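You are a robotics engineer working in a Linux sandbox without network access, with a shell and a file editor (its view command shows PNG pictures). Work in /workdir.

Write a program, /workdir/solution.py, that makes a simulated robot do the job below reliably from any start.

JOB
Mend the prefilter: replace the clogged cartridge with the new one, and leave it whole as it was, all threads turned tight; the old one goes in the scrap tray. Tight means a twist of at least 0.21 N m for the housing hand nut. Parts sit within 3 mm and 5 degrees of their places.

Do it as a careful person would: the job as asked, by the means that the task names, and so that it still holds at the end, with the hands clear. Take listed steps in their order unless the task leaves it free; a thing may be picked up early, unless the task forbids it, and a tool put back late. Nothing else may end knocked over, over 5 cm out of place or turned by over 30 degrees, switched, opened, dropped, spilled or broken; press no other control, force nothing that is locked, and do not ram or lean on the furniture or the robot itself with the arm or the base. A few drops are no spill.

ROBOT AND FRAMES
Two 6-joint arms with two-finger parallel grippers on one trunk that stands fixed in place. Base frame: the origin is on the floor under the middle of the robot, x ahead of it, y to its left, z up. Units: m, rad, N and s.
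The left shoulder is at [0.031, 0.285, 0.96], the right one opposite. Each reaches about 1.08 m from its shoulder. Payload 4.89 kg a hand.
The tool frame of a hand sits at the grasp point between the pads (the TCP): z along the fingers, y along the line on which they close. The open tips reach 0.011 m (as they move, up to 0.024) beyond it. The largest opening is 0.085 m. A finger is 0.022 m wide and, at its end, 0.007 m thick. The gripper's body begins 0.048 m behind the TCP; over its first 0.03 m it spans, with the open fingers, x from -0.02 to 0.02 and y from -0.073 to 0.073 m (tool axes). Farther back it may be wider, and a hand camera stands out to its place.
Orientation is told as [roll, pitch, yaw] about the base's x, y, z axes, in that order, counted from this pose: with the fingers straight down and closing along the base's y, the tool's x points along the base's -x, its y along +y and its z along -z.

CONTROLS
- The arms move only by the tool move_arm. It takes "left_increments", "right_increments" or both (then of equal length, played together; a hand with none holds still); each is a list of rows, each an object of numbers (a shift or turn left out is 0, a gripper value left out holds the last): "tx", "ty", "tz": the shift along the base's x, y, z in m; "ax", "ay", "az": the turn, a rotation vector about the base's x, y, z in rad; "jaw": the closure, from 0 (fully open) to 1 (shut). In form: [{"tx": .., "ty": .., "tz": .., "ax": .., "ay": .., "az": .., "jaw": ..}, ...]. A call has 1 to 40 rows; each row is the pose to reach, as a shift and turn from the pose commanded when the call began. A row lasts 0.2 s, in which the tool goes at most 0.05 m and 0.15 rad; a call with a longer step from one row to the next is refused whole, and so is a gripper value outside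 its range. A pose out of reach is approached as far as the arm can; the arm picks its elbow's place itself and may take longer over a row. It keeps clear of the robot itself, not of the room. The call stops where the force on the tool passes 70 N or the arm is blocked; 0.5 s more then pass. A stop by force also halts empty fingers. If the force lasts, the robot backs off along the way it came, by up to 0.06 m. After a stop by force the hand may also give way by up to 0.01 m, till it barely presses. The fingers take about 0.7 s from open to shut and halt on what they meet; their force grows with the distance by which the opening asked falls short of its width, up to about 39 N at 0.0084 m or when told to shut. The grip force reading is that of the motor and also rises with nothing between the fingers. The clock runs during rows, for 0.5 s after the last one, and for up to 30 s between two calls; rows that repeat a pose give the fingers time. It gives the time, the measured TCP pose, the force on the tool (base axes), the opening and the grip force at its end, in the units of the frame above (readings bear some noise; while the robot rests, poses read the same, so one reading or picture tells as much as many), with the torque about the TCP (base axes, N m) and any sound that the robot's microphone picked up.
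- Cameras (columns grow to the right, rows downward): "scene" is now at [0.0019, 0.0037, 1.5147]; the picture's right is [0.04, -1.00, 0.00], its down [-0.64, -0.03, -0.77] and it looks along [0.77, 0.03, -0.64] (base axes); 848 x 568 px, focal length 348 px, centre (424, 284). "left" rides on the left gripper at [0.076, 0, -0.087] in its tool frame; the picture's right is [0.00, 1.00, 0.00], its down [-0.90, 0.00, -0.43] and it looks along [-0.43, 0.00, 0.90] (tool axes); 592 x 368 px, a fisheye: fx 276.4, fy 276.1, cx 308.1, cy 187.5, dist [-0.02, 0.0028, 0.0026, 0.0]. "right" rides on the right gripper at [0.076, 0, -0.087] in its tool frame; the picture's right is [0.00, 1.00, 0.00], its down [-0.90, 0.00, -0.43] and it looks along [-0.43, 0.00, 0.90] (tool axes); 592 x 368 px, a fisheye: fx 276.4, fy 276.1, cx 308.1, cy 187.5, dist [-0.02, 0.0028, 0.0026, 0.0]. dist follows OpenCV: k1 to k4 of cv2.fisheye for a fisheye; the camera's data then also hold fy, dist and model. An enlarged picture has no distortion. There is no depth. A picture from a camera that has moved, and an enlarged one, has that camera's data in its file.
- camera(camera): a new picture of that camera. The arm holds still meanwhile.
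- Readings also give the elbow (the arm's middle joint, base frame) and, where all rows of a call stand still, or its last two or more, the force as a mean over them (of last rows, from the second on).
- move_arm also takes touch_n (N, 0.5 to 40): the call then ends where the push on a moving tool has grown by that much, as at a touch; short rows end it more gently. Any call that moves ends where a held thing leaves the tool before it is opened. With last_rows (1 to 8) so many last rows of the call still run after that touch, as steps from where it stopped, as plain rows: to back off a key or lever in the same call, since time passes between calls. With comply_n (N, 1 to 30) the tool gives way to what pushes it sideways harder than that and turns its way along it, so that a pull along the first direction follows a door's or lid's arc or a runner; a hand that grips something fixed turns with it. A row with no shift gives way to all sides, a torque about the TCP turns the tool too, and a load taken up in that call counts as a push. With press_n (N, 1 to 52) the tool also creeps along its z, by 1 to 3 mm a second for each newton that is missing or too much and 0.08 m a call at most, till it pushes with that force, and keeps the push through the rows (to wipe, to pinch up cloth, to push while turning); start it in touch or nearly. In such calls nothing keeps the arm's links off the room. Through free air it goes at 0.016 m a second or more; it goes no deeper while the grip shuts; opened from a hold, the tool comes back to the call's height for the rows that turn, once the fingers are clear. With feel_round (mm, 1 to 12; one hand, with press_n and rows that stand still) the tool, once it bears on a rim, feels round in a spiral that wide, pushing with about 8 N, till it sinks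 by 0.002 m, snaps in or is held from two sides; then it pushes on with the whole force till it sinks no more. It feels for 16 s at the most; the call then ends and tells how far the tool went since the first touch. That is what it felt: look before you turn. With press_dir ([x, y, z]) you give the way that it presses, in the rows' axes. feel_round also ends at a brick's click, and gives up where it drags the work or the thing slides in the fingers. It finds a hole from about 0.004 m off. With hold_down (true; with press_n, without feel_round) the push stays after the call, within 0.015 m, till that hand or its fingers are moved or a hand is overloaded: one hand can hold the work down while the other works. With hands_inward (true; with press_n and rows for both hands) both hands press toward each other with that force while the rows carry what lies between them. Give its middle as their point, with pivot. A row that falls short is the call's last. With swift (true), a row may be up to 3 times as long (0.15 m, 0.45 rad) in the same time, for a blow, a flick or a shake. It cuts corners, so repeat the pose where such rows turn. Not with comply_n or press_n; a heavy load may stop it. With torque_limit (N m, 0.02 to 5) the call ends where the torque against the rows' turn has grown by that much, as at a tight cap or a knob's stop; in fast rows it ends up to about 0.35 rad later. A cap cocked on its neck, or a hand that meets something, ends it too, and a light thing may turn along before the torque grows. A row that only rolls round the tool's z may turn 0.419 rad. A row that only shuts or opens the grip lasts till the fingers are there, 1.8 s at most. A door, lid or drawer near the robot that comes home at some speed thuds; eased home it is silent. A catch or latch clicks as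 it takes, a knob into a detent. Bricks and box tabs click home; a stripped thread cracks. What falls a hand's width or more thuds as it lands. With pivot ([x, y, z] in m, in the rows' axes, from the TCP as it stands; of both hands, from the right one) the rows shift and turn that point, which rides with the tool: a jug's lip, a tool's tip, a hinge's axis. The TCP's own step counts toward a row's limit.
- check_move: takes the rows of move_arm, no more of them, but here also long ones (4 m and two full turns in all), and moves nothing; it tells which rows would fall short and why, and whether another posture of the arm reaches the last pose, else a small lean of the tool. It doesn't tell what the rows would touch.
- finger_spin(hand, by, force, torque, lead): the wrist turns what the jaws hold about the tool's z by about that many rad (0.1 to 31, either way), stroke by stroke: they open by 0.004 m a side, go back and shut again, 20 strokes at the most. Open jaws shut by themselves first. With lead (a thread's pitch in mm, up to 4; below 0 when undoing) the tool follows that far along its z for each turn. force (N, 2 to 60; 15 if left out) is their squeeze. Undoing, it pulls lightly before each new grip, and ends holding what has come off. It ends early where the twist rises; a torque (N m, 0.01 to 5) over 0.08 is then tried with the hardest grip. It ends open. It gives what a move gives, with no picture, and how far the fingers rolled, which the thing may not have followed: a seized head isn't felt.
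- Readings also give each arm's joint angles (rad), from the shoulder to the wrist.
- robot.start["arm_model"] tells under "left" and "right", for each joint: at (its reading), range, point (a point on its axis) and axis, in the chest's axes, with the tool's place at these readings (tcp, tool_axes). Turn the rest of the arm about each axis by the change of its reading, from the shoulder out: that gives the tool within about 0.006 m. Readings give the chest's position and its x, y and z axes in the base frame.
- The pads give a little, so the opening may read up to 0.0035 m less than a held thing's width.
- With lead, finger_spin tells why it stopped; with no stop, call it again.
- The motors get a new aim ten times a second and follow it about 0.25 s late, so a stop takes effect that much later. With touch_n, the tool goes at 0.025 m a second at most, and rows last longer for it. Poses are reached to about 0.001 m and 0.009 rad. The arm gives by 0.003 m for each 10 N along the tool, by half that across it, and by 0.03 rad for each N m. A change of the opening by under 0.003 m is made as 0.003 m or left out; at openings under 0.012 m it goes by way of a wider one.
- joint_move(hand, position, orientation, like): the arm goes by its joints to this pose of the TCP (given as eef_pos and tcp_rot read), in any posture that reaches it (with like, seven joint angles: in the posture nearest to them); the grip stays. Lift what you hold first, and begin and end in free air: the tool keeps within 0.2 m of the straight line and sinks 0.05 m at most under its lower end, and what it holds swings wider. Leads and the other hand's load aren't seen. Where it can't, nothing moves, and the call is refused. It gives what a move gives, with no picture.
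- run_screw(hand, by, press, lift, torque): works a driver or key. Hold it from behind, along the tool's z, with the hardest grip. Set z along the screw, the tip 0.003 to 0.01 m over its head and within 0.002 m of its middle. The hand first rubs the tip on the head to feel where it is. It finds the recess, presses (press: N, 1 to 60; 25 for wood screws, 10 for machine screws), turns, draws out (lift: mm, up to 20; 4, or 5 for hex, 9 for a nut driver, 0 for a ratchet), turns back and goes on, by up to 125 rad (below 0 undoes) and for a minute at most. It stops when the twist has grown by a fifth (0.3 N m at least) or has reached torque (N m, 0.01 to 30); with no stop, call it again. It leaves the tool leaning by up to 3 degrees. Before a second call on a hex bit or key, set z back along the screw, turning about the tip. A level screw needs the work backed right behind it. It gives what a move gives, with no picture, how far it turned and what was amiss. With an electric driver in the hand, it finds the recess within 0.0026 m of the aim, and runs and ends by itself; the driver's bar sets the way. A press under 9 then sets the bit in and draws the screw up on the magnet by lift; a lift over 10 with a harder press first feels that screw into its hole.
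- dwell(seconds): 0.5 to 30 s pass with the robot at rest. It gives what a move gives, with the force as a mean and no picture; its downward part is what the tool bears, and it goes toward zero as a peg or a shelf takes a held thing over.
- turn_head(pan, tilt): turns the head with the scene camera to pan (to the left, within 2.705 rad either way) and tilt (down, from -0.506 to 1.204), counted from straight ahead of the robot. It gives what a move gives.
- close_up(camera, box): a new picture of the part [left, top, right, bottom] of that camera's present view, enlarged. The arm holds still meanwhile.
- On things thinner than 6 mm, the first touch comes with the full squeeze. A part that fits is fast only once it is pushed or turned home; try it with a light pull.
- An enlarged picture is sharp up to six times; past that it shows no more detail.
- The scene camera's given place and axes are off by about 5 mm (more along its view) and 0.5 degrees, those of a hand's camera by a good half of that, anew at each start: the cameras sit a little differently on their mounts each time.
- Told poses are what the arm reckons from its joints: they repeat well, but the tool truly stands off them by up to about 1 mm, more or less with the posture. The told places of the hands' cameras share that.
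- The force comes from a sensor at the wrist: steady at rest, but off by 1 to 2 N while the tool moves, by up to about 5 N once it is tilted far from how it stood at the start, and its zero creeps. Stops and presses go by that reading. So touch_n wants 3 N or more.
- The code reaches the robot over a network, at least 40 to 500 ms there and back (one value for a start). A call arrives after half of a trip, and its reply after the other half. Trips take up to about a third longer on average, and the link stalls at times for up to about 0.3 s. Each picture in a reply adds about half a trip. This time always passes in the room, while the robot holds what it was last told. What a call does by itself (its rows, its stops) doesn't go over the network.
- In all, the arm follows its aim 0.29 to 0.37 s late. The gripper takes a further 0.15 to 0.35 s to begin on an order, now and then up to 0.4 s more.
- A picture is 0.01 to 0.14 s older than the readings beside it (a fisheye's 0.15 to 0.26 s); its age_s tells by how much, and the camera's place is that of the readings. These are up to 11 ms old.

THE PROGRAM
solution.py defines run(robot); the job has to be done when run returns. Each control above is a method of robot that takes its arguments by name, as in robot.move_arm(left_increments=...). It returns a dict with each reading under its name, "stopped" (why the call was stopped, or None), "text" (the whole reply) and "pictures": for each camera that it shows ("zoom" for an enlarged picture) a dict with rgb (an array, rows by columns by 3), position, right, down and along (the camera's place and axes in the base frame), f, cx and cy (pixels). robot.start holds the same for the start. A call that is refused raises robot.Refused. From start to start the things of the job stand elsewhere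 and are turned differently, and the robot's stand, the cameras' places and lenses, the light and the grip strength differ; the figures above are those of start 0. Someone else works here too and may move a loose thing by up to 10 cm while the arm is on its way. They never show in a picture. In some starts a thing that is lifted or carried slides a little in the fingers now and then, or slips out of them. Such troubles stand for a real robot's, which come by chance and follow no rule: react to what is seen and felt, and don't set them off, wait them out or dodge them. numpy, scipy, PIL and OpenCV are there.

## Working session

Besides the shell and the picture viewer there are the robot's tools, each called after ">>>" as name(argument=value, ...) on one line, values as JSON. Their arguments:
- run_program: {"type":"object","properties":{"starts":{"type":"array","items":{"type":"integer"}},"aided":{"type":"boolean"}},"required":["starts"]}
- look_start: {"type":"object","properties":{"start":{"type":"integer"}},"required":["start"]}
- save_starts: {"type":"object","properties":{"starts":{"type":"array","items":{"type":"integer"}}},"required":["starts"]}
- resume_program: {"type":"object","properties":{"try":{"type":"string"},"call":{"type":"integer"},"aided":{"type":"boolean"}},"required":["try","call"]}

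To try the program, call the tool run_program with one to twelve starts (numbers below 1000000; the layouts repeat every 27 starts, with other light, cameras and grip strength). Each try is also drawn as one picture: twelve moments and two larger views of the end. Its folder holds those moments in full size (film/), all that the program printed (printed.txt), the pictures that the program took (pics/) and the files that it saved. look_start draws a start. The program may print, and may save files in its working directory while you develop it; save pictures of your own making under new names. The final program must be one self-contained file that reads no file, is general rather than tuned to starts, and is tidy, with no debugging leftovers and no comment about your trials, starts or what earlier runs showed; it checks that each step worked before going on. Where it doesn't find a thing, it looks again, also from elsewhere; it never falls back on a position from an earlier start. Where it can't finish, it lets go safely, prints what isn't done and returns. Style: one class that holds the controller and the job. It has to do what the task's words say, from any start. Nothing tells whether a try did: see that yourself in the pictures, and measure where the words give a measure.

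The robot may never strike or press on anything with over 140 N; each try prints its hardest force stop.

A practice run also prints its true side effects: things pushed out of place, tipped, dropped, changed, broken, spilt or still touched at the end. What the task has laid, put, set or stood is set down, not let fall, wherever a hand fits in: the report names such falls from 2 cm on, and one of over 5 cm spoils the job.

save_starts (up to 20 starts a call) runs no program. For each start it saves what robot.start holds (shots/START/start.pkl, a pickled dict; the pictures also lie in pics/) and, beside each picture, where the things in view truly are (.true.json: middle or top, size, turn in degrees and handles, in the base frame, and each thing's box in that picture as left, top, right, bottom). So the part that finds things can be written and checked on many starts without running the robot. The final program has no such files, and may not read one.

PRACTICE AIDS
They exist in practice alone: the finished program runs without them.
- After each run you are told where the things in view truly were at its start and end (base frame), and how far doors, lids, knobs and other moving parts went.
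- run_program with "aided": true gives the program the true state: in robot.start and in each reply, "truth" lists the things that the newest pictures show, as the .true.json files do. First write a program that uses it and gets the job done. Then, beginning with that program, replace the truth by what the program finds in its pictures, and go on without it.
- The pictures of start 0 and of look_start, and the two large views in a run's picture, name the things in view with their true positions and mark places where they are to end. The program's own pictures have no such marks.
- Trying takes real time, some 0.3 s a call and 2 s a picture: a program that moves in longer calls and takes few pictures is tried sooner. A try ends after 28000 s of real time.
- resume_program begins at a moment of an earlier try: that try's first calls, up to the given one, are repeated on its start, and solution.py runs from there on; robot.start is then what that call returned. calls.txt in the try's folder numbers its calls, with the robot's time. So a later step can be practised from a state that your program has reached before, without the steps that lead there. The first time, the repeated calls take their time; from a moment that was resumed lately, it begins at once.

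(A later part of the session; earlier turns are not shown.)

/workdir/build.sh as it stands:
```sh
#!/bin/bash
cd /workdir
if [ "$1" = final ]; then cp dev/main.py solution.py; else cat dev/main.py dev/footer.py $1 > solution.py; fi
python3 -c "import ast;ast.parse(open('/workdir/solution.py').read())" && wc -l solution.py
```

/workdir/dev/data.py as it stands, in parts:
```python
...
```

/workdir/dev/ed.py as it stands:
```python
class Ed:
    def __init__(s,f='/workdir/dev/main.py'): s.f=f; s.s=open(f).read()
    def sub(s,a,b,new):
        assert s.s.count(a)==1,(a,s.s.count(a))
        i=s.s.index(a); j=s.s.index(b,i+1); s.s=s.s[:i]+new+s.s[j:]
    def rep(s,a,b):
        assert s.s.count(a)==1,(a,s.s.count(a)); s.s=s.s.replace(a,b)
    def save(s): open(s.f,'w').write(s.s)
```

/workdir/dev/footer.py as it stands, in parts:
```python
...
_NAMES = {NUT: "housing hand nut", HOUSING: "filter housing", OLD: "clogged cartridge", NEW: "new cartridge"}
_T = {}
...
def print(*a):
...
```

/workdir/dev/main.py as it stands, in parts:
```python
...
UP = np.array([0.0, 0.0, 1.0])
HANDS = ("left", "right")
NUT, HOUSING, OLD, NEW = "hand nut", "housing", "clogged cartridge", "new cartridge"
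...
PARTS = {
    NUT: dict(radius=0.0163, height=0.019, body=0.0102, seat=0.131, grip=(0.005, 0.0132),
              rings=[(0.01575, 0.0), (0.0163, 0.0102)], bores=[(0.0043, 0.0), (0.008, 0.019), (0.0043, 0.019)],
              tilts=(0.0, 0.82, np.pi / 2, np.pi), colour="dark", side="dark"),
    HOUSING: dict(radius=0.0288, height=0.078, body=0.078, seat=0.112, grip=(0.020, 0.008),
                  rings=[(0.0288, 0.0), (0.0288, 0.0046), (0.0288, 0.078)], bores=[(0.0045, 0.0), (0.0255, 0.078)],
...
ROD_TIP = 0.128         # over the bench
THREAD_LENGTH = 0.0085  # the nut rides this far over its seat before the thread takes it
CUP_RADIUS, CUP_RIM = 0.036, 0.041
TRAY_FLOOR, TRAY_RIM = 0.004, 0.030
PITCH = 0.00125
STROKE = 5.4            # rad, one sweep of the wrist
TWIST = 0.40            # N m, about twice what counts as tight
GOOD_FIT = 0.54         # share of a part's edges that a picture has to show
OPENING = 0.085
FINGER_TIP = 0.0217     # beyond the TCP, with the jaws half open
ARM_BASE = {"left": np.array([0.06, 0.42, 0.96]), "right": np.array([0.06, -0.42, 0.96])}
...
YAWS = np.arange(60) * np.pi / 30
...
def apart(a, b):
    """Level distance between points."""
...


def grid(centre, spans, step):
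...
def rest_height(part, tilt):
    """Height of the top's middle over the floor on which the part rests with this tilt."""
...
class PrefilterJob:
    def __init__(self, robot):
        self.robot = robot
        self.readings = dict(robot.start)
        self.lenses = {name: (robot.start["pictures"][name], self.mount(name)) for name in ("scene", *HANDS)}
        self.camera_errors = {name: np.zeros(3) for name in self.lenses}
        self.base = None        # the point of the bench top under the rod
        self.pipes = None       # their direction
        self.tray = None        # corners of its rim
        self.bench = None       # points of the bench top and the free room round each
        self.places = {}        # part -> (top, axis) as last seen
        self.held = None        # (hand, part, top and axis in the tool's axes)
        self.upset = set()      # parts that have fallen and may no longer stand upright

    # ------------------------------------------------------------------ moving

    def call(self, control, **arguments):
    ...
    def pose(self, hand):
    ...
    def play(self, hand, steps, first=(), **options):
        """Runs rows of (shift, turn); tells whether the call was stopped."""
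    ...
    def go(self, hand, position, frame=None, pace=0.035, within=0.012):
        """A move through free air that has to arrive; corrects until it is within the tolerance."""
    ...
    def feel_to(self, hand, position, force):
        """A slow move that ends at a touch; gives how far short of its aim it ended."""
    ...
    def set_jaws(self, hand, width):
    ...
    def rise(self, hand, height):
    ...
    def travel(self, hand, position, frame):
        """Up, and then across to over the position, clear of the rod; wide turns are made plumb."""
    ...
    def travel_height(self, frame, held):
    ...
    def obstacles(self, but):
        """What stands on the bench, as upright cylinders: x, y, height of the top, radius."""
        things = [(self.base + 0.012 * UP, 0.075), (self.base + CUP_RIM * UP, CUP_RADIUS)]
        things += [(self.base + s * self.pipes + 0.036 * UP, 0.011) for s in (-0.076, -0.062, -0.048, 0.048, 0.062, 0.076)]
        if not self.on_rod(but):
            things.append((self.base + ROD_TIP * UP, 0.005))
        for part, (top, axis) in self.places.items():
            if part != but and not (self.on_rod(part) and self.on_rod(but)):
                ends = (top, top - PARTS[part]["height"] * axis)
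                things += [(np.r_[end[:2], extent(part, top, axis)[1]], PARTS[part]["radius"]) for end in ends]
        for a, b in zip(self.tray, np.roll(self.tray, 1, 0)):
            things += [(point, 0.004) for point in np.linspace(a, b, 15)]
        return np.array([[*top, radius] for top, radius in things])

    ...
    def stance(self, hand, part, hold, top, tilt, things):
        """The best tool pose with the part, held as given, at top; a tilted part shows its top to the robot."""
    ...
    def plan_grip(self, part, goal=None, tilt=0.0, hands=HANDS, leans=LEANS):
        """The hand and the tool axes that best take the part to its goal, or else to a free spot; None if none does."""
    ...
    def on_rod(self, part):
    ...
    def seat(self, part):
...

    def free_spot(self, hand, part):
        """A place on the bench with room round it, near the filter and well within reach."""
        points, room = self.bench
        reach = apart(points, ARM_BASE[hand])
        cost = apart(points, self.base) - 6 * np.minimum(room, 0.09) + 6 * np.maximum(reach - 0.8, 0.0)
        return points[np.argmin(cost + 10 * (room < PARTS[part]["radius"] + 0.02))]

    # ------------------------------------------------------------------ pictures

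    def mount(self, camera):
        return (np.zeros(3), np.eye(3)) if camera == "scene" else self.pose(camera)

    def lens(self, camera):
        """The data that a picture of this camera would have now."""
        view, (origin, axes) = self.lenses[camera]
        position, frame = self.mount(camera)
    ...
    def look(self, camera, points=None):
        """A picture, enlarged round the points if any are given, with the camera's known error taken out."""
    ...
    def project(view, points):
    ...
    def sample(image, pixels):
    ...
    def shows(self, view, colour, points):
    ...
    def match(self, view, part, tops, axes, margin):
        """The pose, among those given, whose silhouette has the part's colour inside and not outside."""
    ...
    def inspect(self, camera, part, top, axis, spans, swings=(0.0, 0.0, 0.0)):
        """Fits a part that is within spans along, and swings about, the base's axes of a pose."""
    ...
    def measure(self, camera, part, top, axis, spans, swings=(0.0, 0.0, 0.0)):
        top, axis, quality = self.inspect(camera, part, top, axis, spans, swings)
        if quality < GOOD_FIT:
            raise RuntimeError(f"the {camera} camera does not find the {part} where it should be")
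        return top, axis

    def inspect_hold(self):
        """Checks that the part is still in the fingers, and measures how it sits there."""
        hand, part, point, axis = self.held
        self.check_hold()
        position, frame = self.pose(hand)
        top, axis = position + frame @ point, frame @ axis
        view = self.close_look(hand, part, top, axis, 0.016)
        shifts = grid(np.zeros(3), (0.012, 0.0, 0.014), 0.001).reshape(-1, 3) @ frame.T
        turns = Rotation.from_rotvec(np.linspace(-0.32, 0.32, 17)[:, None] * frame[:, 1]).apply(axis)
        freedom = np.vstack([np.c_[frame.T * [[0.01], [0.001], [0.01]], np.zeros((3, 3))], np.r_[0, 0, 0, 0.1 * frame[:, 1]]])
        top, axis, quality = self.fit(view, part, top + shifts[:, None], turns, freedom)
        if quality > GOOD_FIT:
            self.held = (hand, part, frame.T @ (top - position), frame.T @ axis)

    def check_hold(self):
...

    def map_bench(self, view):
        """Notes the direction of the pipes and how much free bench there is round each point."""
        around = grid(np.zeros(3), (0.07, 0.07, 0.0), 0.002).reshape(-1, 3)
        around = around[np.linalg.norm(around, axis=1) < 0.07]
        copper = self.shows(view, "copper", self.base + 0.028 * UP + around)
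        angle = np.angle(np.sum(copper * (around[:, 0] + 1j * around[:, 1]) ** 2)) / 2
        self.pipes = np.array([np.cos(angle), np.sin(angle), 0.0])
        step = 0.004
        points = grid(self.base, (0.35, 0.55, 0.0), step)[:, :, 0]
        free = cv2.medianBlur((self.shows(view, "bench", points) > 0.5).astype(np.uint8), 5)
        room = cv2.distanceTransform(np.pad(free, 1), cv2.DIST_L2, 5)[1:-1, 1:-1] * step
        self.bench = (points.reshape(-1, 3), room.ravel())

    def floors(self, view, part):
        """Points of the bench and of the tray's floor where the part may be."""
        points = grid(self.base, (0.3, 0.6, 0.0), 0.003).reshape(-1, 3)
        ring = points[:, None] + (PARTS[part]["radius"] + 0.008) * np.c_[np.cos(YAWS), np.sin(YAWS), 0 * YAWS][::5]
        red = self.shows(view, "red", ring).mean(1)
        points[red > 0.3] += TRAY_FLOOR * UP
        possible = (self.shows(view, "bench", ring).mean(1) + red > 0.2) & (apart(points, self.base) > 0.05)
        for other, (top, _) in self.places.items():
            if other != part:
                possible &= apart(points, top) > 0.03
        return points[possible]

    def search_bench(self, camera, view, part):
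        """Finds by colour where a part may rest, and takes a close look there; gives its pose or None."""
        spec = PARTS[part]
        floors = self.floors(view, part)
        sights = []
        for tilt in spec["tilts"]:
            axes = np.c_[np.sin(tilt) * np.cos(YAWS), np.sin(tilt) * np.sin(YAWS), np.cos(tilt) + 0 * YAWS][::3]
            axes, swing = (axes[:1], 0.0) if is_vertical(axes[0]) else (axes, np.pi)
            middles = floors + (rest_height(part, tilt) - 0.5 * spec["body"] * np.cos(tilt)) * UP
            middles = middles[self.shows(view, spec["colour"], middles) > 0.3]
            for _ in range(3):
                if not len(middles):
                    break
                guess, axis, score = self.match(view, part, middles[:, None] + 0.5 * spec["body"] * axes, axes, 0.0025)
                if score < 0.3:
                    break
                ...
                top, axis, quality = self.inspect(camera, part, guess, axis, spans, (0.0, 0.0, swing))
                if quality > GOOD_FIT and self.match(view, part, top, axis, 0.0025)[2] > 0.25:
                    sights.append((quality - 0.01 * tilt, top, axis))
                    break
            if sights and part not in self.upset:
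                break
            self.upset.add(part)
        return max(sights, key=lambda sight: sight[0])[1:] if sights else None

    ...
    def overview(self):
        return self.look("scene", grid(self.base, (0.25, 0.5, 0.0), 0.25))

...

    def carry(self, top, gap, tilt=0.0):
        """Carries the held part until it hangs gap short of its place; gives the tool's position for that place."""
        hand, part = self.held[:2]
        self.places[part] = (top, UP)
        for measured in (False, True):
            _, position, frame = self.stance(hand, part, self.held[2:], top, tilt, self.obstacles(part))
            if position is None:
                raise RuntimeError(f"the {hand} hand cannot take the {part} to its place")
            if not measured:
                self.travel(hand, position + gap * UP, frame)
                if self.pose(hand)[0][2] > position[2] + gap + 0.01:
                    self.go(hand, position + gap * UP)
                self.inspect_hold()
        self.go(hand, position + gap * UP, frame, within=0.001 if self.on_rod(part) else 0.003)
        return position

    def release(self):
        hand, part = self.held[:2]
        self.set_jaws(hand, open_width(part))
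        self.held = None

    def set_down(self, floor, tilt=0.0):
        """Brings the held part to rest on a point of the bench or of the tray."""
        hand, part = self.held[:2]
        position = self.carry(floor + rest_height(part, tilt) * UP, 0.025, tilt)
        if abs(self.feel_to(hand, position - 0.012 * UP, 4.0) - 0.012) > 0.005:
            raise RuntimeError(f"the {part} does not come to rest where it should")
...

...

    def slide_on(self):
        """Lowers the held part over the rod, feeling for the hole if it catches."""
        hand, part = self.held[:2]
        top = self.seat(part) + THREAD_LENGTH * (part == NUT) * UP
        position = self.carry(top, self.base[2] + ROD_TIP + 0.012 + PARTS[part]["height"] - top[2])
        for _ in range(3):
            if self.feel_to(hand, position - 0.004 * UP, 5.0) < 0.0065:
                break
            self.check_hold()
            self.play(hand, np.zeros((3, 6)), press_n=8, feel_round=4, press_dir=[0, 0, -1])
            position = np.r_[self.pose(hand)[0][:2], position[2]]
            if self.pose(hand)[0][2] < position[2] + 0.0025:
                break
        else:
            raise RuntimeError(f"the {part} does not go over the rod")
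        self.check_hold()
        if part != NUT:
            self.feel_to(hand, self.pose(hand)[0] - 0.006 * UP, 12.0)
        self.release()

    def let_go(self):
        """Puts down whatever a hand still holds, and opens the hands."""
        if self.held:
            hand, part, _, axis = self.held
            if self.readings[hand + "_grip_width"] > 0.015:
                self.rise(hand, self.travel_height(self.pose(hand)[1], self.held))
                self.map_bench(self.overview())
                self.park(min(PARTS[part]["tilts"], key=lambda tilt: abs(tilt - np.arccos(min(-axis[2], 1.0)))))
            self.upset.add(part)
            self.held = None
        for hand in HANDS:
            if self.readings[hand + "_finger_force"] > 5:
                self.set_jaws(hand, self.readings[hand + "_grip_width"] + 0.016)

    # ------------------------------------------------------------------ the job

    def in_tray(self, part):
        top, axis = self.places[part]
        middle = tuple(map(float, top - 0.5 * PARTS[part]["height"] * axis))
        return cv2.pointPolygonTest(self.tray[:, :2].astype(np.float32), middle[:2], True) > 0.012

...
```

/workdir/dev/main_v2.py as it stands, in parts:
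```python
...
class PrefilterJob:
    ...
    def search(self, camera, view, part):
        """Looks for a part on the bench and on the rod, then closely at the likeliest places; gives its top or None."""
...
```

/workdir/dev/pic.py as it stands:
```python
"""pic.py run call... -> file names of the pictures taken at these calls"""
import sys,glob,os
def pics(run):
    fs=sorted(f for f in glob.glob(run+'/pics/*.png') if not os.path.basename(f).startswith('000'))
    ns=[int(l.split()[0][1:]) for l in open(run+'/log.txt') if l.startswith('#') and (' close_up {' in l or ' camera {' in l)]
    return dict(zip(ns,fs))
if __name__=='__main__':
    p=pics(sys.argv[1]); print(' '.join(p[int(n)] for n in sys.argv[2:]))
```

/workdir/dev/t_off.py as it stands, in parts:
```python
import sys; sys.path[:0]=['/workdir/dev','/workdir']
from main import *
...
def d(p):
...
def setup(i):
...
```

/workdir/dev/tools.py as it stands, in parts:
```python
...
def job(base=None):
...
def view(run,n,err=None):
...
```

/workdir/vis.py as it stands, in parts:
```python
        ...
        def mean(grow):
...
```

```bash
cd /workdir && cat > /tmp/e1.py <<'EOF'
import sys; sys.path.insert(0,'/workdir/dev')
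from ed import Ed
e=Ed()
e.rep('''        self.bench = None       # points of the bench top and the free room round each
''','''        self.bench = None       # points of the bench top, the free room round each, and its distance from the edge
        self.leaflet = []       # points along its foot
''')
e.rep('''        self.upset = set()      # parts that have fallen and may no longer stand upright
''','''        self.upset = set()      # parts that have fallen and may no longer stand upright
        self.missed = {}        # part -> where a hand last looked for it in vain
''')
e.rep('''        if not self.on_rod(but):
            things.append(''','''        things += [(point + LEAFLET_HEIGHT * UP, 0.005) for point in self.leaflet]
        if not self.on_rod(but):
            things.append(''')
e.rep('''TRAY_FLOOR, TRAY_RIM = 0.004, 0.030
''','''TRAY_FLOOR, TRAY_RIM = 0.004, 0.030
LEAFLET_HEIGHT = 0.27
''')
e.sub('''    def free_spot(self, hand, part):''','''    # ------------------------------------------------------------------ pictures''','''    def free_spot(self, hand, part):
        """A place on the bench with room round it, near the filter, far from the edge and within reach."""
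        points, room, inland = self.bench
        room = room - PARTS[part]["radius"]
        cost = apart(points, self.base) - 8 * np.minimum(room, 0.05) - 3 * np.minimum(inland, 0.2)
        return points[np.argmin(cost + 20 * np.maximum(apart(points, ARM_BASE[hand]) - 0.83, 0.0) + 10 * (room < 0.02))]

''')
e.sub('''    def map_bench(self, view):''','''    def search_bench(self''','''    def map_bench(self, view):
        """Notes the direction of the pipes, the foot of the leaflet, and where the bench is free."""
        around = grid(np.zeros(3), (0.07, 0.07, 0.0), 0.002).reshape(-1, 3)
        around = around[np.linalg.norm(around, axis=1) < 0.07]
        copper = self.shows(view, "copper", self.base + 0.028 * UP + around)
        angle = np.angle(np.sum(copper * (around[:, 0] + 1j * around[:, 1]) ** 2)) / 2
        self.pipes = np.array([np.cos(angle), np.sin(angle), 0.0])
        step = 0.003
        points = grid(self.base, (0.35, 0.6, 0.0), step)[:, :, 0]
        free = cv2.medianBlur((self.shows(view, "bench", points) > 0.5).astype(np.uint8), 7)
        wide = cv2.findNonZero(cv2.morphologyEx(free, cv2.MORPH_OPEN, np.ones((11, 11))))
        if wide is None:
            raise RuntimeError("the bench is not to be seen")
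        whole = cv2.fillConvexPoly(np.zeros_like(free), cv2.convexHull(wide), 1)
        room, inland = (cv2.distanceTransform(np.pad(mask, 1), cv2.DIST_L2, 5)[1:-1, 1:-1] * step for mask in (free, whole))
        self.bench = (points.reshape(-1, 3), room.ravel(), inland.ravel())
        paper = cv2.morphologyEx((self.shows(view, "white", points) > 0.5) * whole, cv2.MORPH_CLOSE, np.ones((9, 9)))
        paper = cv2.morphologyEx(paper, cv2.MORPH_OPEN, np.ones((7, 41)))
        self.leaflet = [points[column.argmax(), k] for k, column in enumerate(paper.T) if k % 5 == 0 and column.any()]

    def floors(self, view, part):
        """Points of the bench and of the tray's floor where the part may be."""
        points = self.bench[0][self.bench[2] > 0.015]
        ring = points[:, None] + (PARTS[part]["radius"] + 0.008) * np.c_[np.cos(YAWS), np.sin(YAWS), 0 * YAWS][::5]
        red = self.shows(view, "red", ring).mean(1)
        points[red > 0.3] += TRAY_FLOOR * UP
        possible = (self.shows(view, "bench", ring).mean(1) + red > 0.2) & (apart(points, self.base) > 0.05)
        for other, (top, _) in self.places.items():
            if other != part:
                possible &= apart(points, top) > 0.03
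        return points[possible]

''')
e.rep('''                if quality > GOOD_FIT and self.match(view, part, top, axis, 0.0025)[2] > 0.25:
''','''                refuted = camera == "scene" and part in self.missed and apart(top, self.missed[part]) < 0.006
                if quality > GOOD_FIT and not refuted and self.match(view, part, top, axis, 0.0025)[2] > 0.25:
''')
e.rep('''            if sights and part not in self.upset:
                break
            self.upset.add(part)
''','''            if sights and tilt == 0 and part not in self.upset:
                break
''')
e.rep('''        if quality < GOOD_FIT:
            raise RuntimeError(f"the {camera} camera does not find''','''        if quality < GOOD_FIT:
            self.missed[part] = top
            raise RuntimeError(f"the {camera} camera does not find''')
e.rep('''        top, axis, quality = self.inspect(camera, part, top, axis, spans, swings)
        if quality < GOOD_FIT:''','''        *pose, quality = self.inspect(camera, part, top, axis, spans, swings)
        if quality < GOOD_FIT:''')
e.rep('''where it should be")
        return top, axis
''','''where it should be")
        return pose
''')
e.sub('''    def carry(self, top, gap, tilt=0.0):''','''    def release(self):''','''    def carry(self, top, gap, tilt=0.0):
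        """Carries the held part until it hangs gap short of its place."""
        hand, part, point, axis = self.held
        self.places[part] = (top, UP)
        _, position, frame = self.stance(hand, part, (point, axis), top, tilt, self.obstacles(part))
        if position is None:
            raise RuntimeError(f"the {hand} hand cannot take the {part} to its place")
        self.places[part] = (position + frame @ point, frame @ axis)
        self.travel(hand, position + gap * UP, frame)
        if self.pose(hand)[0][2] > position[2] + gap + 0.01:
            self.go(hand, position + gap * UP)

    def line_up(self, gap, within=0.003):
        """Measures the hold and sets the part square over its place; gives the tool's position for that place."""
        self.inspect_hold()
        hand, part, point, axis = self.held
        top, wanted = self.places[part]
        frame = self.pose(hand)[1]
        frame = Rotation.from_rotvec(np.cross(frame @ axis, wanted)).as_matrix() @ frame
        self.go(hand, top - frame @ point + gap * UP, frame, within=within)
        return top - frame @ point

''')
e.rep('''        position = self.carry(floor + rest_height(part, tilt) * UP, 0.025, tilt)
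        if abs(self.feel_to(hand, position - 0.012 * UP, 4.0) - 0.012) > 0.005:''','''        self.carry(floor + rest_height(part, tilt) * UP, 0.025, tilt)
        if abs(self.feel_to(hand, self.line_up(0.02) - 0.012 * UP, 4.0) - 0.012) > 0.005:''')
e.rep('''        self.check_hold()
        self.release()

    def park''','''        self.check_hold()
        self.release()
        if tilt == 0:
            self.upset.discard(part)

    def park''')
e.sub('''    def slide_on(self):''','''    # ------------------------------------------------------------------ the job''','''    def slide_on(self):
        """Lowers the held part over the rod; where it catches, it is lined up anew and then feels for the hole."""
        hand, part = self.held[:2]
        top = self.seat(part) + THREAD_LENGTH * (part == NUT) * UP
        gap = self.base[2] + ROD_TIP + 0.012 + PARTS[part]["height"] - top[2]
        self.carry(top, gap)
        for caught in range(4):
            position = self.line_up(gap, 0.003 if caught else 0.001)
            if self.feel_to(hand, position - 0.004 * UP, 5.0) > 0.0065 and caught:
                self.play(hand, np.zeros((3, 6)), press_n=8, feel_round=4, press_dir=[0, 0, -1])
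            gap = self.pose(hand)[0][2] - position[2] + 0.004
            if gap < 0.0065:
                break
        else:
            raise RuntimeError(f"the {part} does not go over the rod")
        self.check_hold()
        if part != NUT:
            self.feel_to(hand, self.pose(hand)[0] - 0.006 * UP, 12.0)
        self.release()

    def put_away(self):
        """Puts the held part down on a free spot or, failing that, right where it is."""
        hand, part, _, axis = self.held
        tilt = min(PARTS[part]["tilts"], key=lambda tilt: abs(tilt - np.arccos(min(-axis[2], 1.0))))
        for tries_left in (2, 1, 0):
            if not self.held or self.readings[hand + "_grip_width"] < 0.015:
                break
            try:
                if tries_left:
                    self.rise(hand, self.travel_height(self.pose(hand)[1], self.held))
                    self.map_bench(self.overview())
                    return self.park(tilt)
                self.feel_to(hand, np.r_[self.pose(hand)[0][:2], self.base[2] + FINGER_TIP], 4.0)
            except RuntimeError as trouble:
                print(f"Could not yet put the {part} down: {trouble}")
        self.upset.add(part)
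        self.held = None

    def let_go(self):
        if self.held:
            self.put_away()
        for hand in HANDS:
            if self.readings[hand + "_finger_force"] > 5:
                self.set_jaws(hand, self.readings[hand + "_grip_width"] + 0.016)

''')
e.rep('grid(self.base, (0.25, 0.5, 0.0), 0.25))','grid(self.base, (0.27, 0.54, 0.0), 0.27))')
e.save()
EOF
python3 /tmp/e1.py && cat > dev/t_spot.py <<'EOF'
from t_off import *
ims=[]
for i in range(int(sys.argv[1]),27,int(sys.argv[2])):
    j,o,c=setup(i)
    pts,room,inl=j.bench; sh=(235,401)
    im=np.zeros(sh+(3,),np.uint8); im[...,1]=np.where(room>0,90+np.minimum(room,0.1)*1500,0).reshape(sh); im[...,0]=((inl>0)*120).reshape(sh)
    px=lambda p:(int((p[1]-pts[0,1])/.003),int((p[0]-pts[0,0])/.003))
    for p in j.leaflet: cv2.circle(im,px(p),2,(255,255,255),-1)
    p=j.plan_grip(NUT,leans=[0.]); n=j.free_spot(p[0],NUT)
    cv2.circle(im,px(n),5,(0,0,255),-1)
    j.places[NUT]=(n+.019*UP,UP)
    j.bench=(pts,np.minimum(room,np.maximum(apart(pts,n+[0.008,0,0])-.024,0)),inl)
    q=j.plan_grip(HOUSING); h=j.free_spot(q[0],HOUSING)
    cv2.circle(im,px(h),10,(255,0,0),-1); cv2.circle(im,px(j.base),10,(0,255,255),1); cv2.circle(im,px(j.places[NEW][0]),7,(255,255,255),-1)
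    k=lambda p: round(float(inl[np.argmin(apart(pts,p))]),2)
    print(i,o,c,'nut',d(p),np.round(n-j.base,2)[:2],k(n),'hous',d(q),np.round(h-j.base,2)[:2],k(h),len(j.leaflet))
    im=np.ascontiguousarray(im[::-1,::-1]); cv2.putText(im,str(i),(5,20),0,.7,(255,255,255),2); ims.append(im)
while len(ims)%4: ims.append(0*ims[0])
cv2.imwrite('/workdir/v/spots.png',np.vstack([np.hstack(ims[k:k+4]) for k in range(0,len(ims),4)]))
EOF
cd dev && python3 t_spot.py 0 1
```

```text
Traceback (most recent call last):
  File "/workdir/dev/t_spot.py", line 4, in <module>
    j,o,c=setup(i)
          ~~~~~^^^
  File "/workdir/dev/t_off.py", line 16, in setup
    s,th=load(i); j=PrefilterJob(Fake(s))
         ~~~~^^^
  File "/workdir/col.py", line 12, in load
    s=pickle.load(open(f'shots/{i}/start.pkl','rb')); th={}
                  ~~~~^^^^^^^^^^^^^^^^^^^^^^^^^^^^^
FileNotFoundError: [Errno 2] No such file or directory: 'shots/0/start.pkl'
```

View /workdir/v/spots.png

```text
The path /workdir/v/spots.png does not exist. Please provide a valid path.
```

```bash
cd /workdir && python3 dev/t_spot.py 0 1
```

```text
0 [ 18.  -6. -16.] [ 7. -7.  0.] nut ('r', 0.31, -0.0) [ 0.02 -0.25] 0.2 hous ('r', 0.31, 0.08) [ 0.04 -0.35] 0.22 28
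1 [ 25.   5. -30.] [-2.  5.  0.] nut ('r', 0.31, -0.0) [ 0.03 -0.14] 0.22 hous ('r', 0.31, -0.0) [ 0.02 -0.27] 0.2 25
2 [ 48.  21. -35.] [ 2. 16.  0.] nut ('l', -0.21, -0.0) [0.04 0.36] 0.2 hous ('l', -0.21, -0.0) [-0.06  0.14] 0.11 20
3 [-19.   0.   8.] [-5.  1.  0.] nut ('r', 0.31, -0.0) [ 0.01 -0.15] 0.21 hous ('r', 0.31, 0.08) [ 0.01 -0.25] 0.2 29
4 [ 32.  -5. -38.] [-9. -0.  0.] nut ('l', -0.42, -0.0) [0.06 0.12] 0.23 hous ('r', 0.31, -0.0) [ 0.02 -0.15] 0.2 31
5 [ 55.   1. -26.] [18. -3.  0.] nut ('l', -0.21, -0.0) [-0.07 -0.09] 0.08 hous ('l', -0.21, -0.0) [0.03 0.45] 0.15 20
6 [ 62.   2. -53.] [5. 4. 0.] nut ('r', 0.42, -0.0) [ 0.08 -0.11] 0.2 hous ('r', 0.42, -0.0) [ 0.03 -0.2 ] 0.2 30
7 [ 12.  -5. -10.] [ 1. -3.  0.] nut ('r', 0.31, -0.0) [ 0.02 -0.24] 0.2 hous ('r', 0.31, -0.0) [ 0.13 -0.26] 0.21 29
8 [ 58.   3. -47.] [2. 0. 0.] nut ('l', -0.31, -0.0) [0.05 0.13] 0.21 hous ('l', -0.31, -0.0) [-0.07  0.12] 0.09 27
9 [ 39.  -5. -27.] [ 2. -9.  0.] nut ('l', -0.31, -0.0) [0.04 0.31] 0.2 hous ('l', -0.31, 0.08) [0.03 0.41] 0.19 16
10 [ 60. -22. -53.] [  0. -12.   0.] nut ('r', 0.21, -0.0) [ 0.07 -0.14] 0.21 hous ('r', 0.21, -0.0) [ 0.02 -0.23] 0.2 30
11 [ 51.  -4. -15.] [34. -7.  0.] nut ('l', -0.31, -0.0) [0.09 0.33] 0.22 hous ('l', -0.31, -0.0) [0.03 0.41] 0.18 29
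12 [ 46.  -3. -31.] [ 9. -1.  0.] nut ('r', 0.31, -0.0) [ 0.05 -0.13] 0.21 hous ('r', 0.31, -0.0) [ 0.04 -0.3 ] 0.2 29
13 [ 19.   9. -17.] [5. 7. 0.] nut ('l', -0.21, -0.0) [0.02 0.13] 0.19 hous ('l', -0.21, -0.0) [-0.05  0.11] 0.13 15
14 [ 35. -10. -38.] [-10.  -4.   0.] nut ('r', 0.21, -0.0) [ 0.07 -0.13] 0.24 hous ('r', 0.21, -0.0) [ 0.04 -0.23] 0.23 35
15 [  5.  -5. -12.] [-2. -4.  0.] nut ('r', 0.31, -0.0) [ 0.07 -0.23] 0.26 hous ('r', 0.31, -0.0) [ 0.01 -0.31] 0.2 17
16 [ 87.   1. -55.] [16.  3.  0.] nut ('r', 0.31, -0.0) [ 0.05 -0.12] 0.22 hous ('r', 0.31, -0.0) [ 0.06 -0.3 ] 0.22 29
17 [ 69.  13. -49.] [5. 9. 0.] nut ('l', -0.31, -0.0) [0.03 0.38] 0.2 hous ('l', -0.31, 0.08) [-0.09 -0.07] 0.07 28
18 [ 42. -15. -33.] [ -1. -13.   0.] nut ('r', 0.31, -0.0) [ 0.02 -0.16] 0.2 hous ('r', 0.31, 0.08) [ 0.04 -0.36] 0.22 21
19 [ 75.  -7. -62.] [4. 2. 0.] nut ('r', 0.21, -0.0) [ 0.04 -0.26] 0.2 hous ('r', 0.21, -0.0) [ 0.08 -0.36] 0.21 29
20 [ 22.  -6. -27.] [-9. -7.  0.] nut ('r', 0.31, -0.0) [ 0.   -0.26] 0.2 hous ('r', 0.31, 0.08) [ 0.04 -0.35] 0.24 33
21 [ 65.   4. -64.] [-15.   2.   0.] nut ('l', -0.31, -0.0) [-0.    0.12] 0.18 hous ('l', -0.31, 0.08) [0.04 0.41] 0.19 32
22 [ 40.  -4. -36.] [-3. -1.  0.] nut ('r', 0.31, -0.0) [ 0.04 -0.14] 0.22 hous ('l', -0.42, -0.0) [0.06 0.12] 0.24 29
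23 [ 30.  12. -26.] [-2. 14.  0.] nut ('r', 0.31, -0.0) [ 0.03 -0.25] 0.22 hous ('r', 0.31, 0.08) [ 0.02 -0.35] 0.2 24
24 [ 30.   0. -12.] [9. 0. 0.] nut ('r', 0.31, -0.0) [ 0.04 -0.24] 0.2 hous ('r', 0.31, -0.0) [ 0.08 -0.33] 0.25 30
25 [ 64.   2. -60.] [-5.  3.  0.] nut ('l', -0.31, -0.0) [0.   0.13] 0.19 hous ('l', -0.31, 0.08) [-0.09  0.11] 0.1 33
26 [ 32.  -2. -18.] [17. -8.  0.] nut ('r', 0.31, -0.0) [ 0.03 -0.15] 0.21 hous ('r', 0.31, -0.0) [ 0.02 -0.35] 0.2 26
```

View /workdir/v/spots.png

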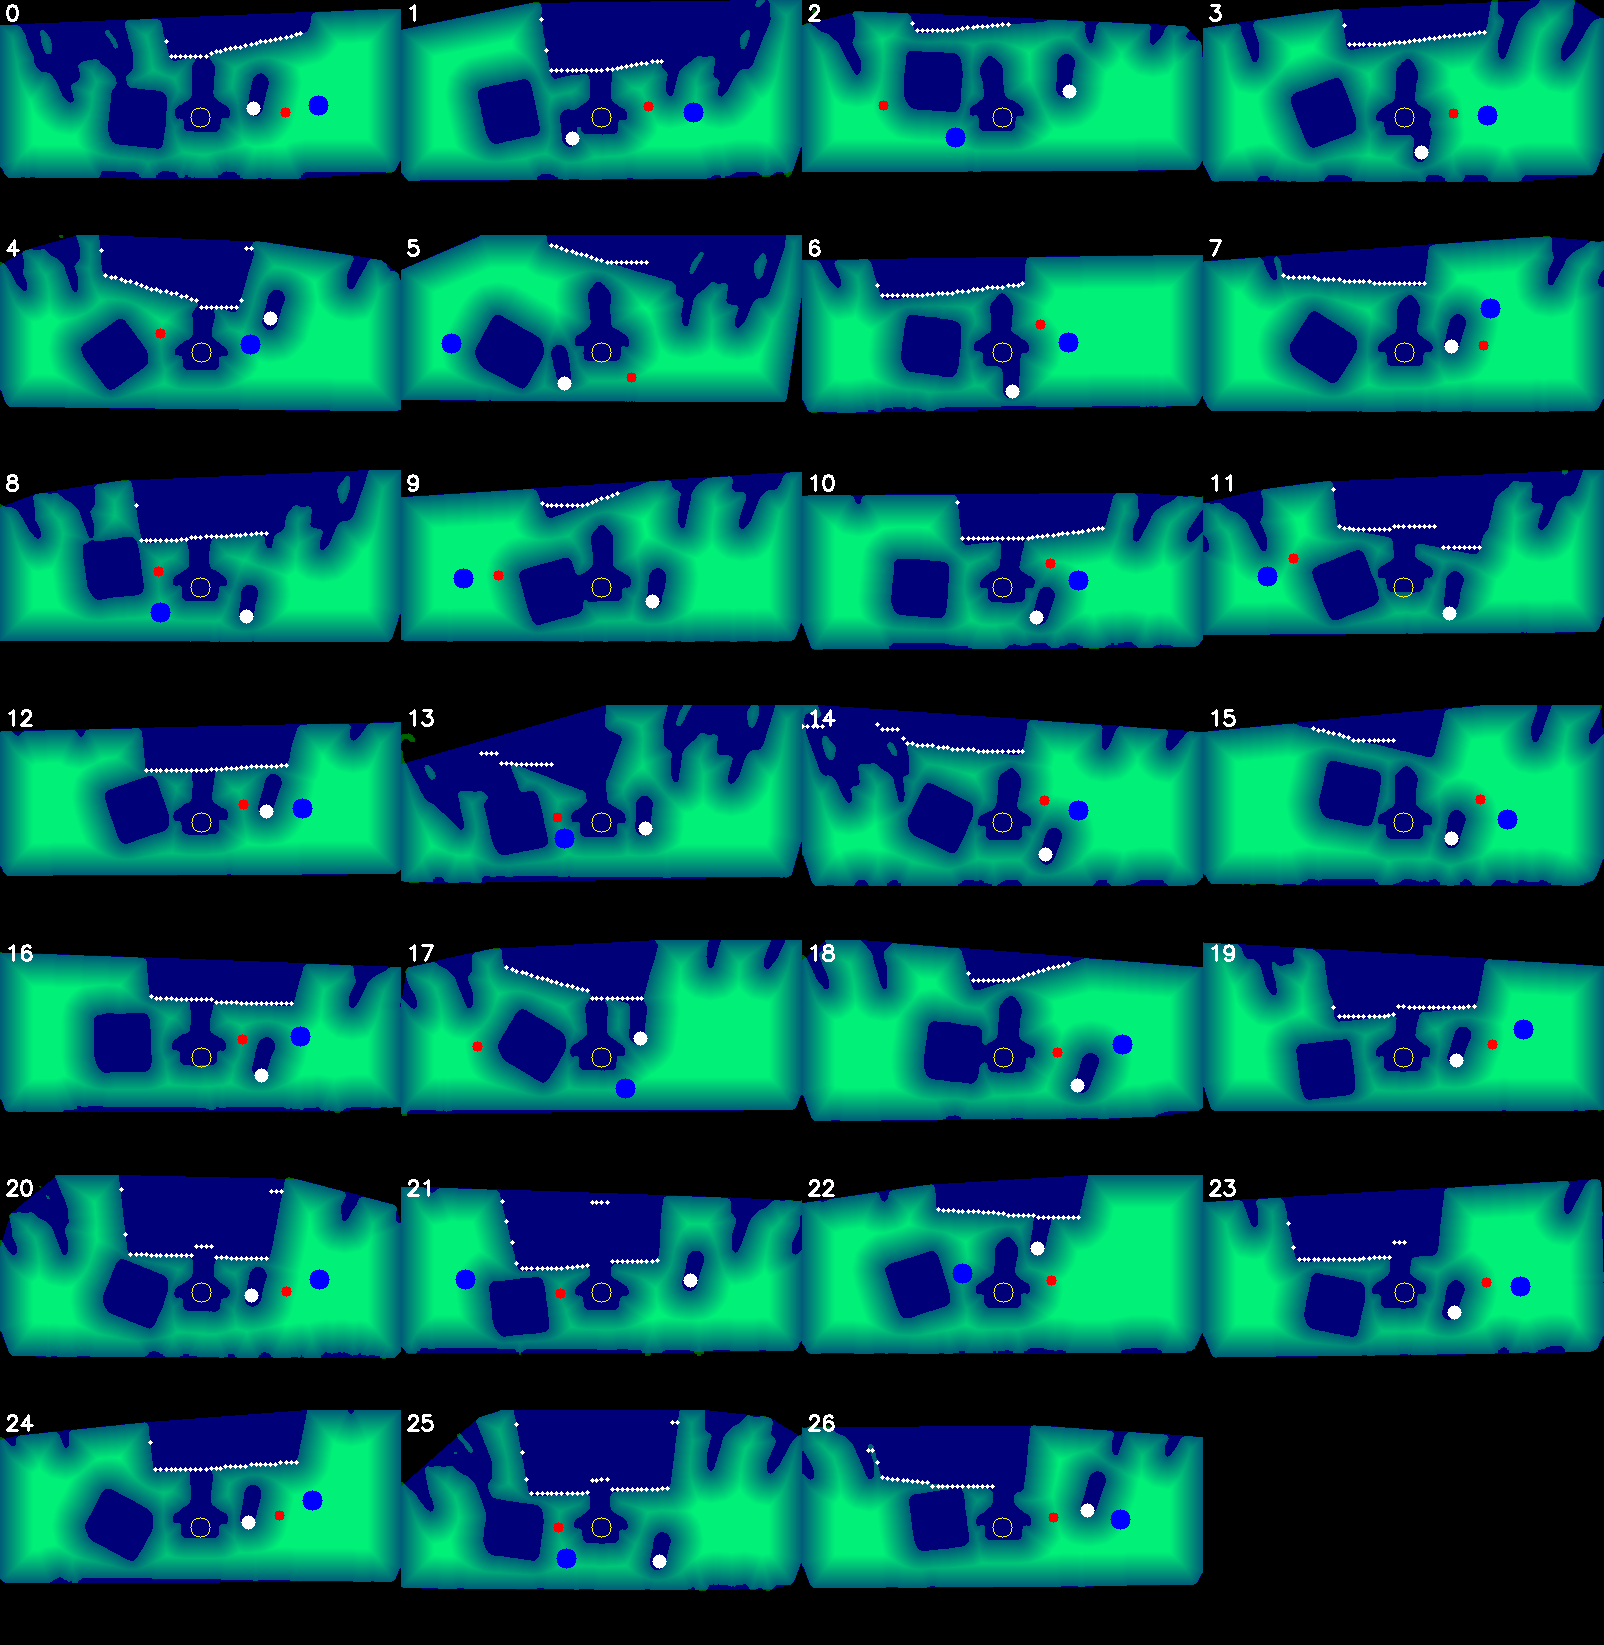

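```bash
cd /workdir && cat > dev/t_map.py <<'EOF'
from tools import *
import re,glob
ims=[]
for run in sorted(glob.glob('/workdir/runs/015_start*')):
    L=open(run+'/log.txt').read()
    base=np.array(eval(re.search(r'calibrate scene .* base (\[.*\])',L)[1])); err=np.array(eval(re.search(r'calibrate scene (\[.*?\])',L)[1]))/1e3
    n=int(re.findall(r'#(\d+)  viewpoints>overview',L)[2])
    v=view(run,n); v['position']=v['position']-err
    j=job(base); j.map_bench(v)
    pts,room,inl=j.bench; sh=(235,401)
    im=np.ascontiguousarray(j.sample(v['rgb'],j.project(v,pts)).reshape(sh+(3,))[...,::-1])
    im[(inl>0.015).reshape(sh)==0]//=2
    px=lambda p:(int((p[1]-pts[0,1])/.003),int((p[0]-pts[0,0])/.003))
    for p in j.leaflet: cv2.circle(im,px(p),2,(255,0,255),-1)
    for h,c in zip(HANDS,((255,0,0),(0,0,255))): cv2.circle(im,px(j.free_spot(h,HOUSING)),10,c,1)
    im=np.ascontiguousarray(im[::-1,::-1]); cv2.putText(im,run[-7:],(5,20),0,.7,(255,255,255),2); ims.append(im)
cv2.imwrite('/workdir/v/spots.png',np.vstack([np.hstack(ims[k:k+3]) for k in range(0,len(ims),3)]))
EOF
python3 dev/t_map.py
```

```text
(no output)
```

View /workdir/v/spots.png

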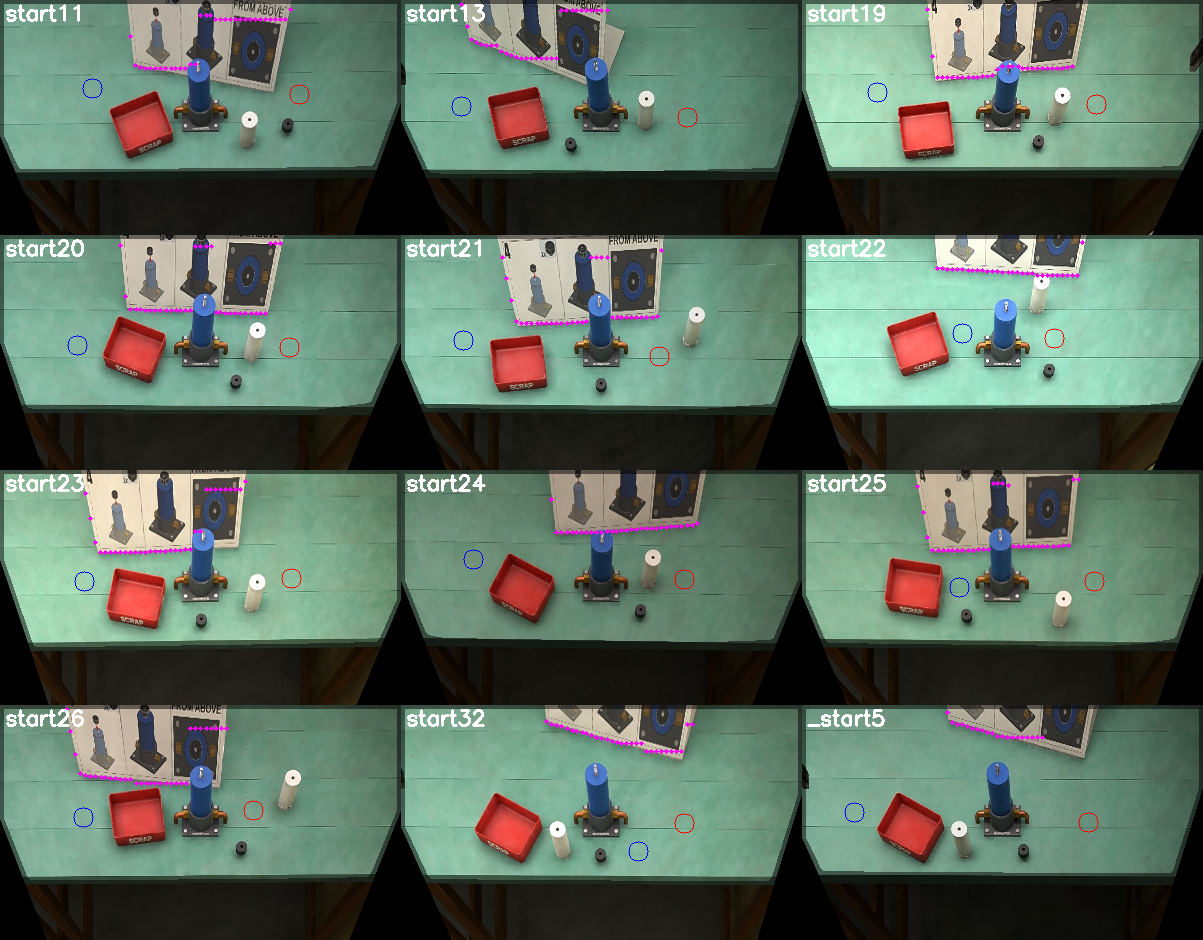

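```bash
cd /workdir && cat > /tmp/e2.py <<'EOF'
import sys; sys.path.insert(0,'/workdir/dev')
from ed import Ed
e=Ed()
e.sub('''        paper = cv2.morphologyEx((self.shows(view, "white"''','''        self.leaflet = [points''','''        hidden = whole * (free == 0) * (self.shows(view, "red", points) < 0.5) * (points[..., 0] > self.base[0] + 0.09)
        paper = cv2.morphologyEx(hidden, cv2.MORPH_OPEN, np.ones((25, 25)))
''')
e.save()
EOF
python3 /tmp/e2.py; python3 dev/t_map.py
```

```text
(no output)
```

View /workdir/v/spots.png

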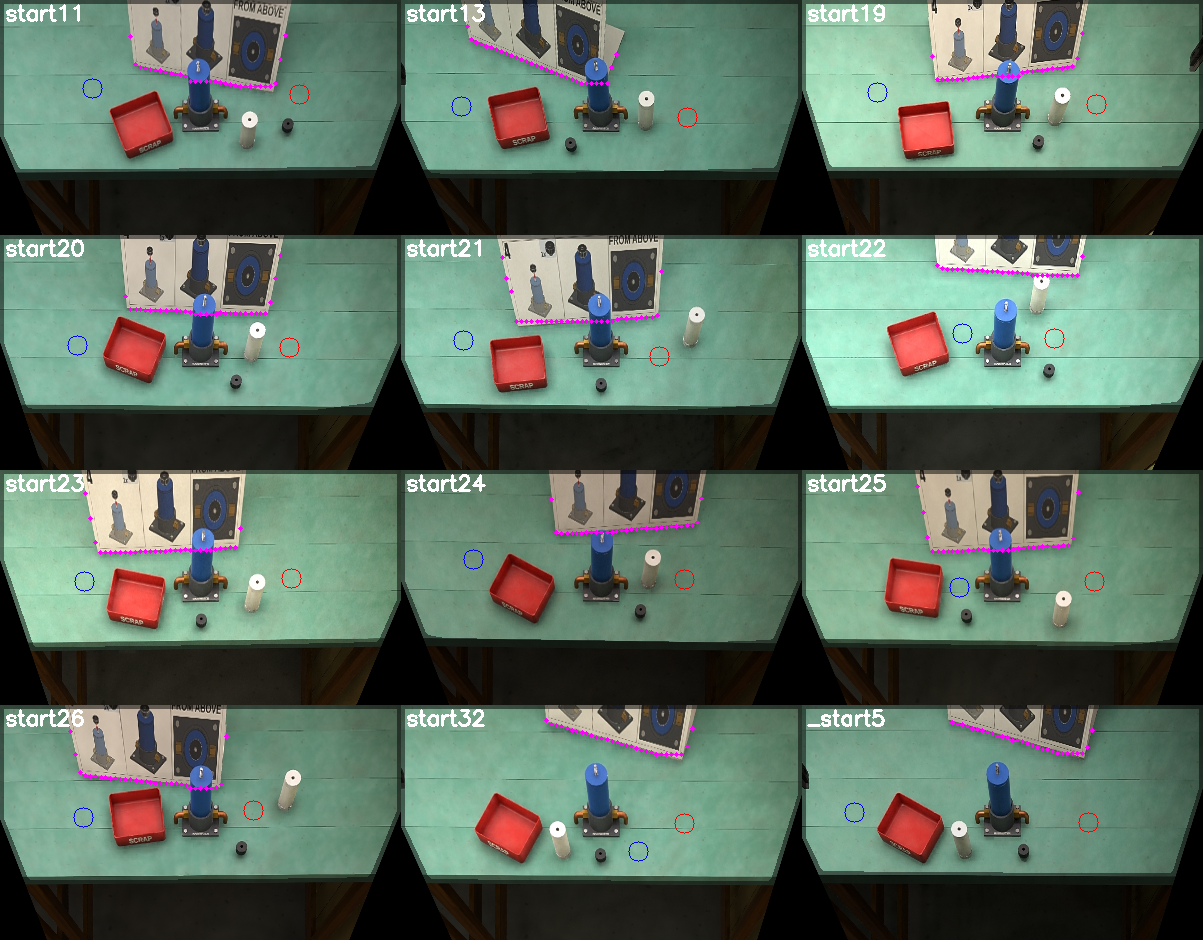

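```bash
cd /workdir && cat > dev/drops.py <<'EOF'


# ---- practice only: the fingers are opened in mid-carry to exercise the recovery ----
def _drops():
    P = PrefilterJob
    play, lift = P.play, P.lift
    S = dict(rng=None, armed=None, count={})
    def lift2(self, hand, part):
        if S["rng"] is None:
            S["rng"] = np.random.default_rng(int(abs(self.readings["left_eef_pos"][0] * 1e4 + self.base[1] * 1e6 + self.base[0] * 1e5)))
        key = (part, bool(self.on_rod(part)))
        S["armed"] = None
        if key not in S["count"]:
            S["count"][key] = 1
            if S["rng"].random() < _CHANCE[part]:
                S["armed"] = "travel" if key[1] or S["rng"].random() < 0.5 else "rise"
        return lift(self, hand, part)
    def play2(self, hand, steps, first=(), **options):
        names = [f.name for f in _tb.extract_stack()]
        if S["armed"] and self.held and len(steps) > 4 and ((S["armed"] == "rise" and names[-5:-3] == ["lift", "rise"]) or (S["armed"] == "travel" and "carry" in names and np.hypot(*steps[-1][:2]) > 0.05)):
            S["armed"] = None
            k = int(S["rng"].integers(0, max(len(steps) - 4, 1)))
            rows = [dict(zip(("tx", "ty", "tz", "ax", "ay", "az"), map(float, s))) for s in steps]
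            part = self.held[1]
            rows[k]["jaw"] = max(0.0, 1 - (2 * PARTS[part]["radius"] + 0.008) / OPENING)
            self.call("move_arm", **{hand + "_increments": rows})
            self.call("dwell", seconds=3)
            self.look("scene")
            t = _T[_NAMES[part]]
            self.held = None
            self.upset.add(part)
            raise RuntimeError(f"TEST DROP {part} row {k}/{len(steps)} -> {t['centre']} tilt {t.get('tilt')}")
        return play(self, hand, steps, first, **options)
    P.play, P.lift = play2, lift2
_CHANCE = {NUT: 0.6, HOUSING: 0.3, OLD: 0.5, NEW: 0.6}
_drops()
EOF
./build.sh dev/drops.py
```

```text
1132 solution.py
```

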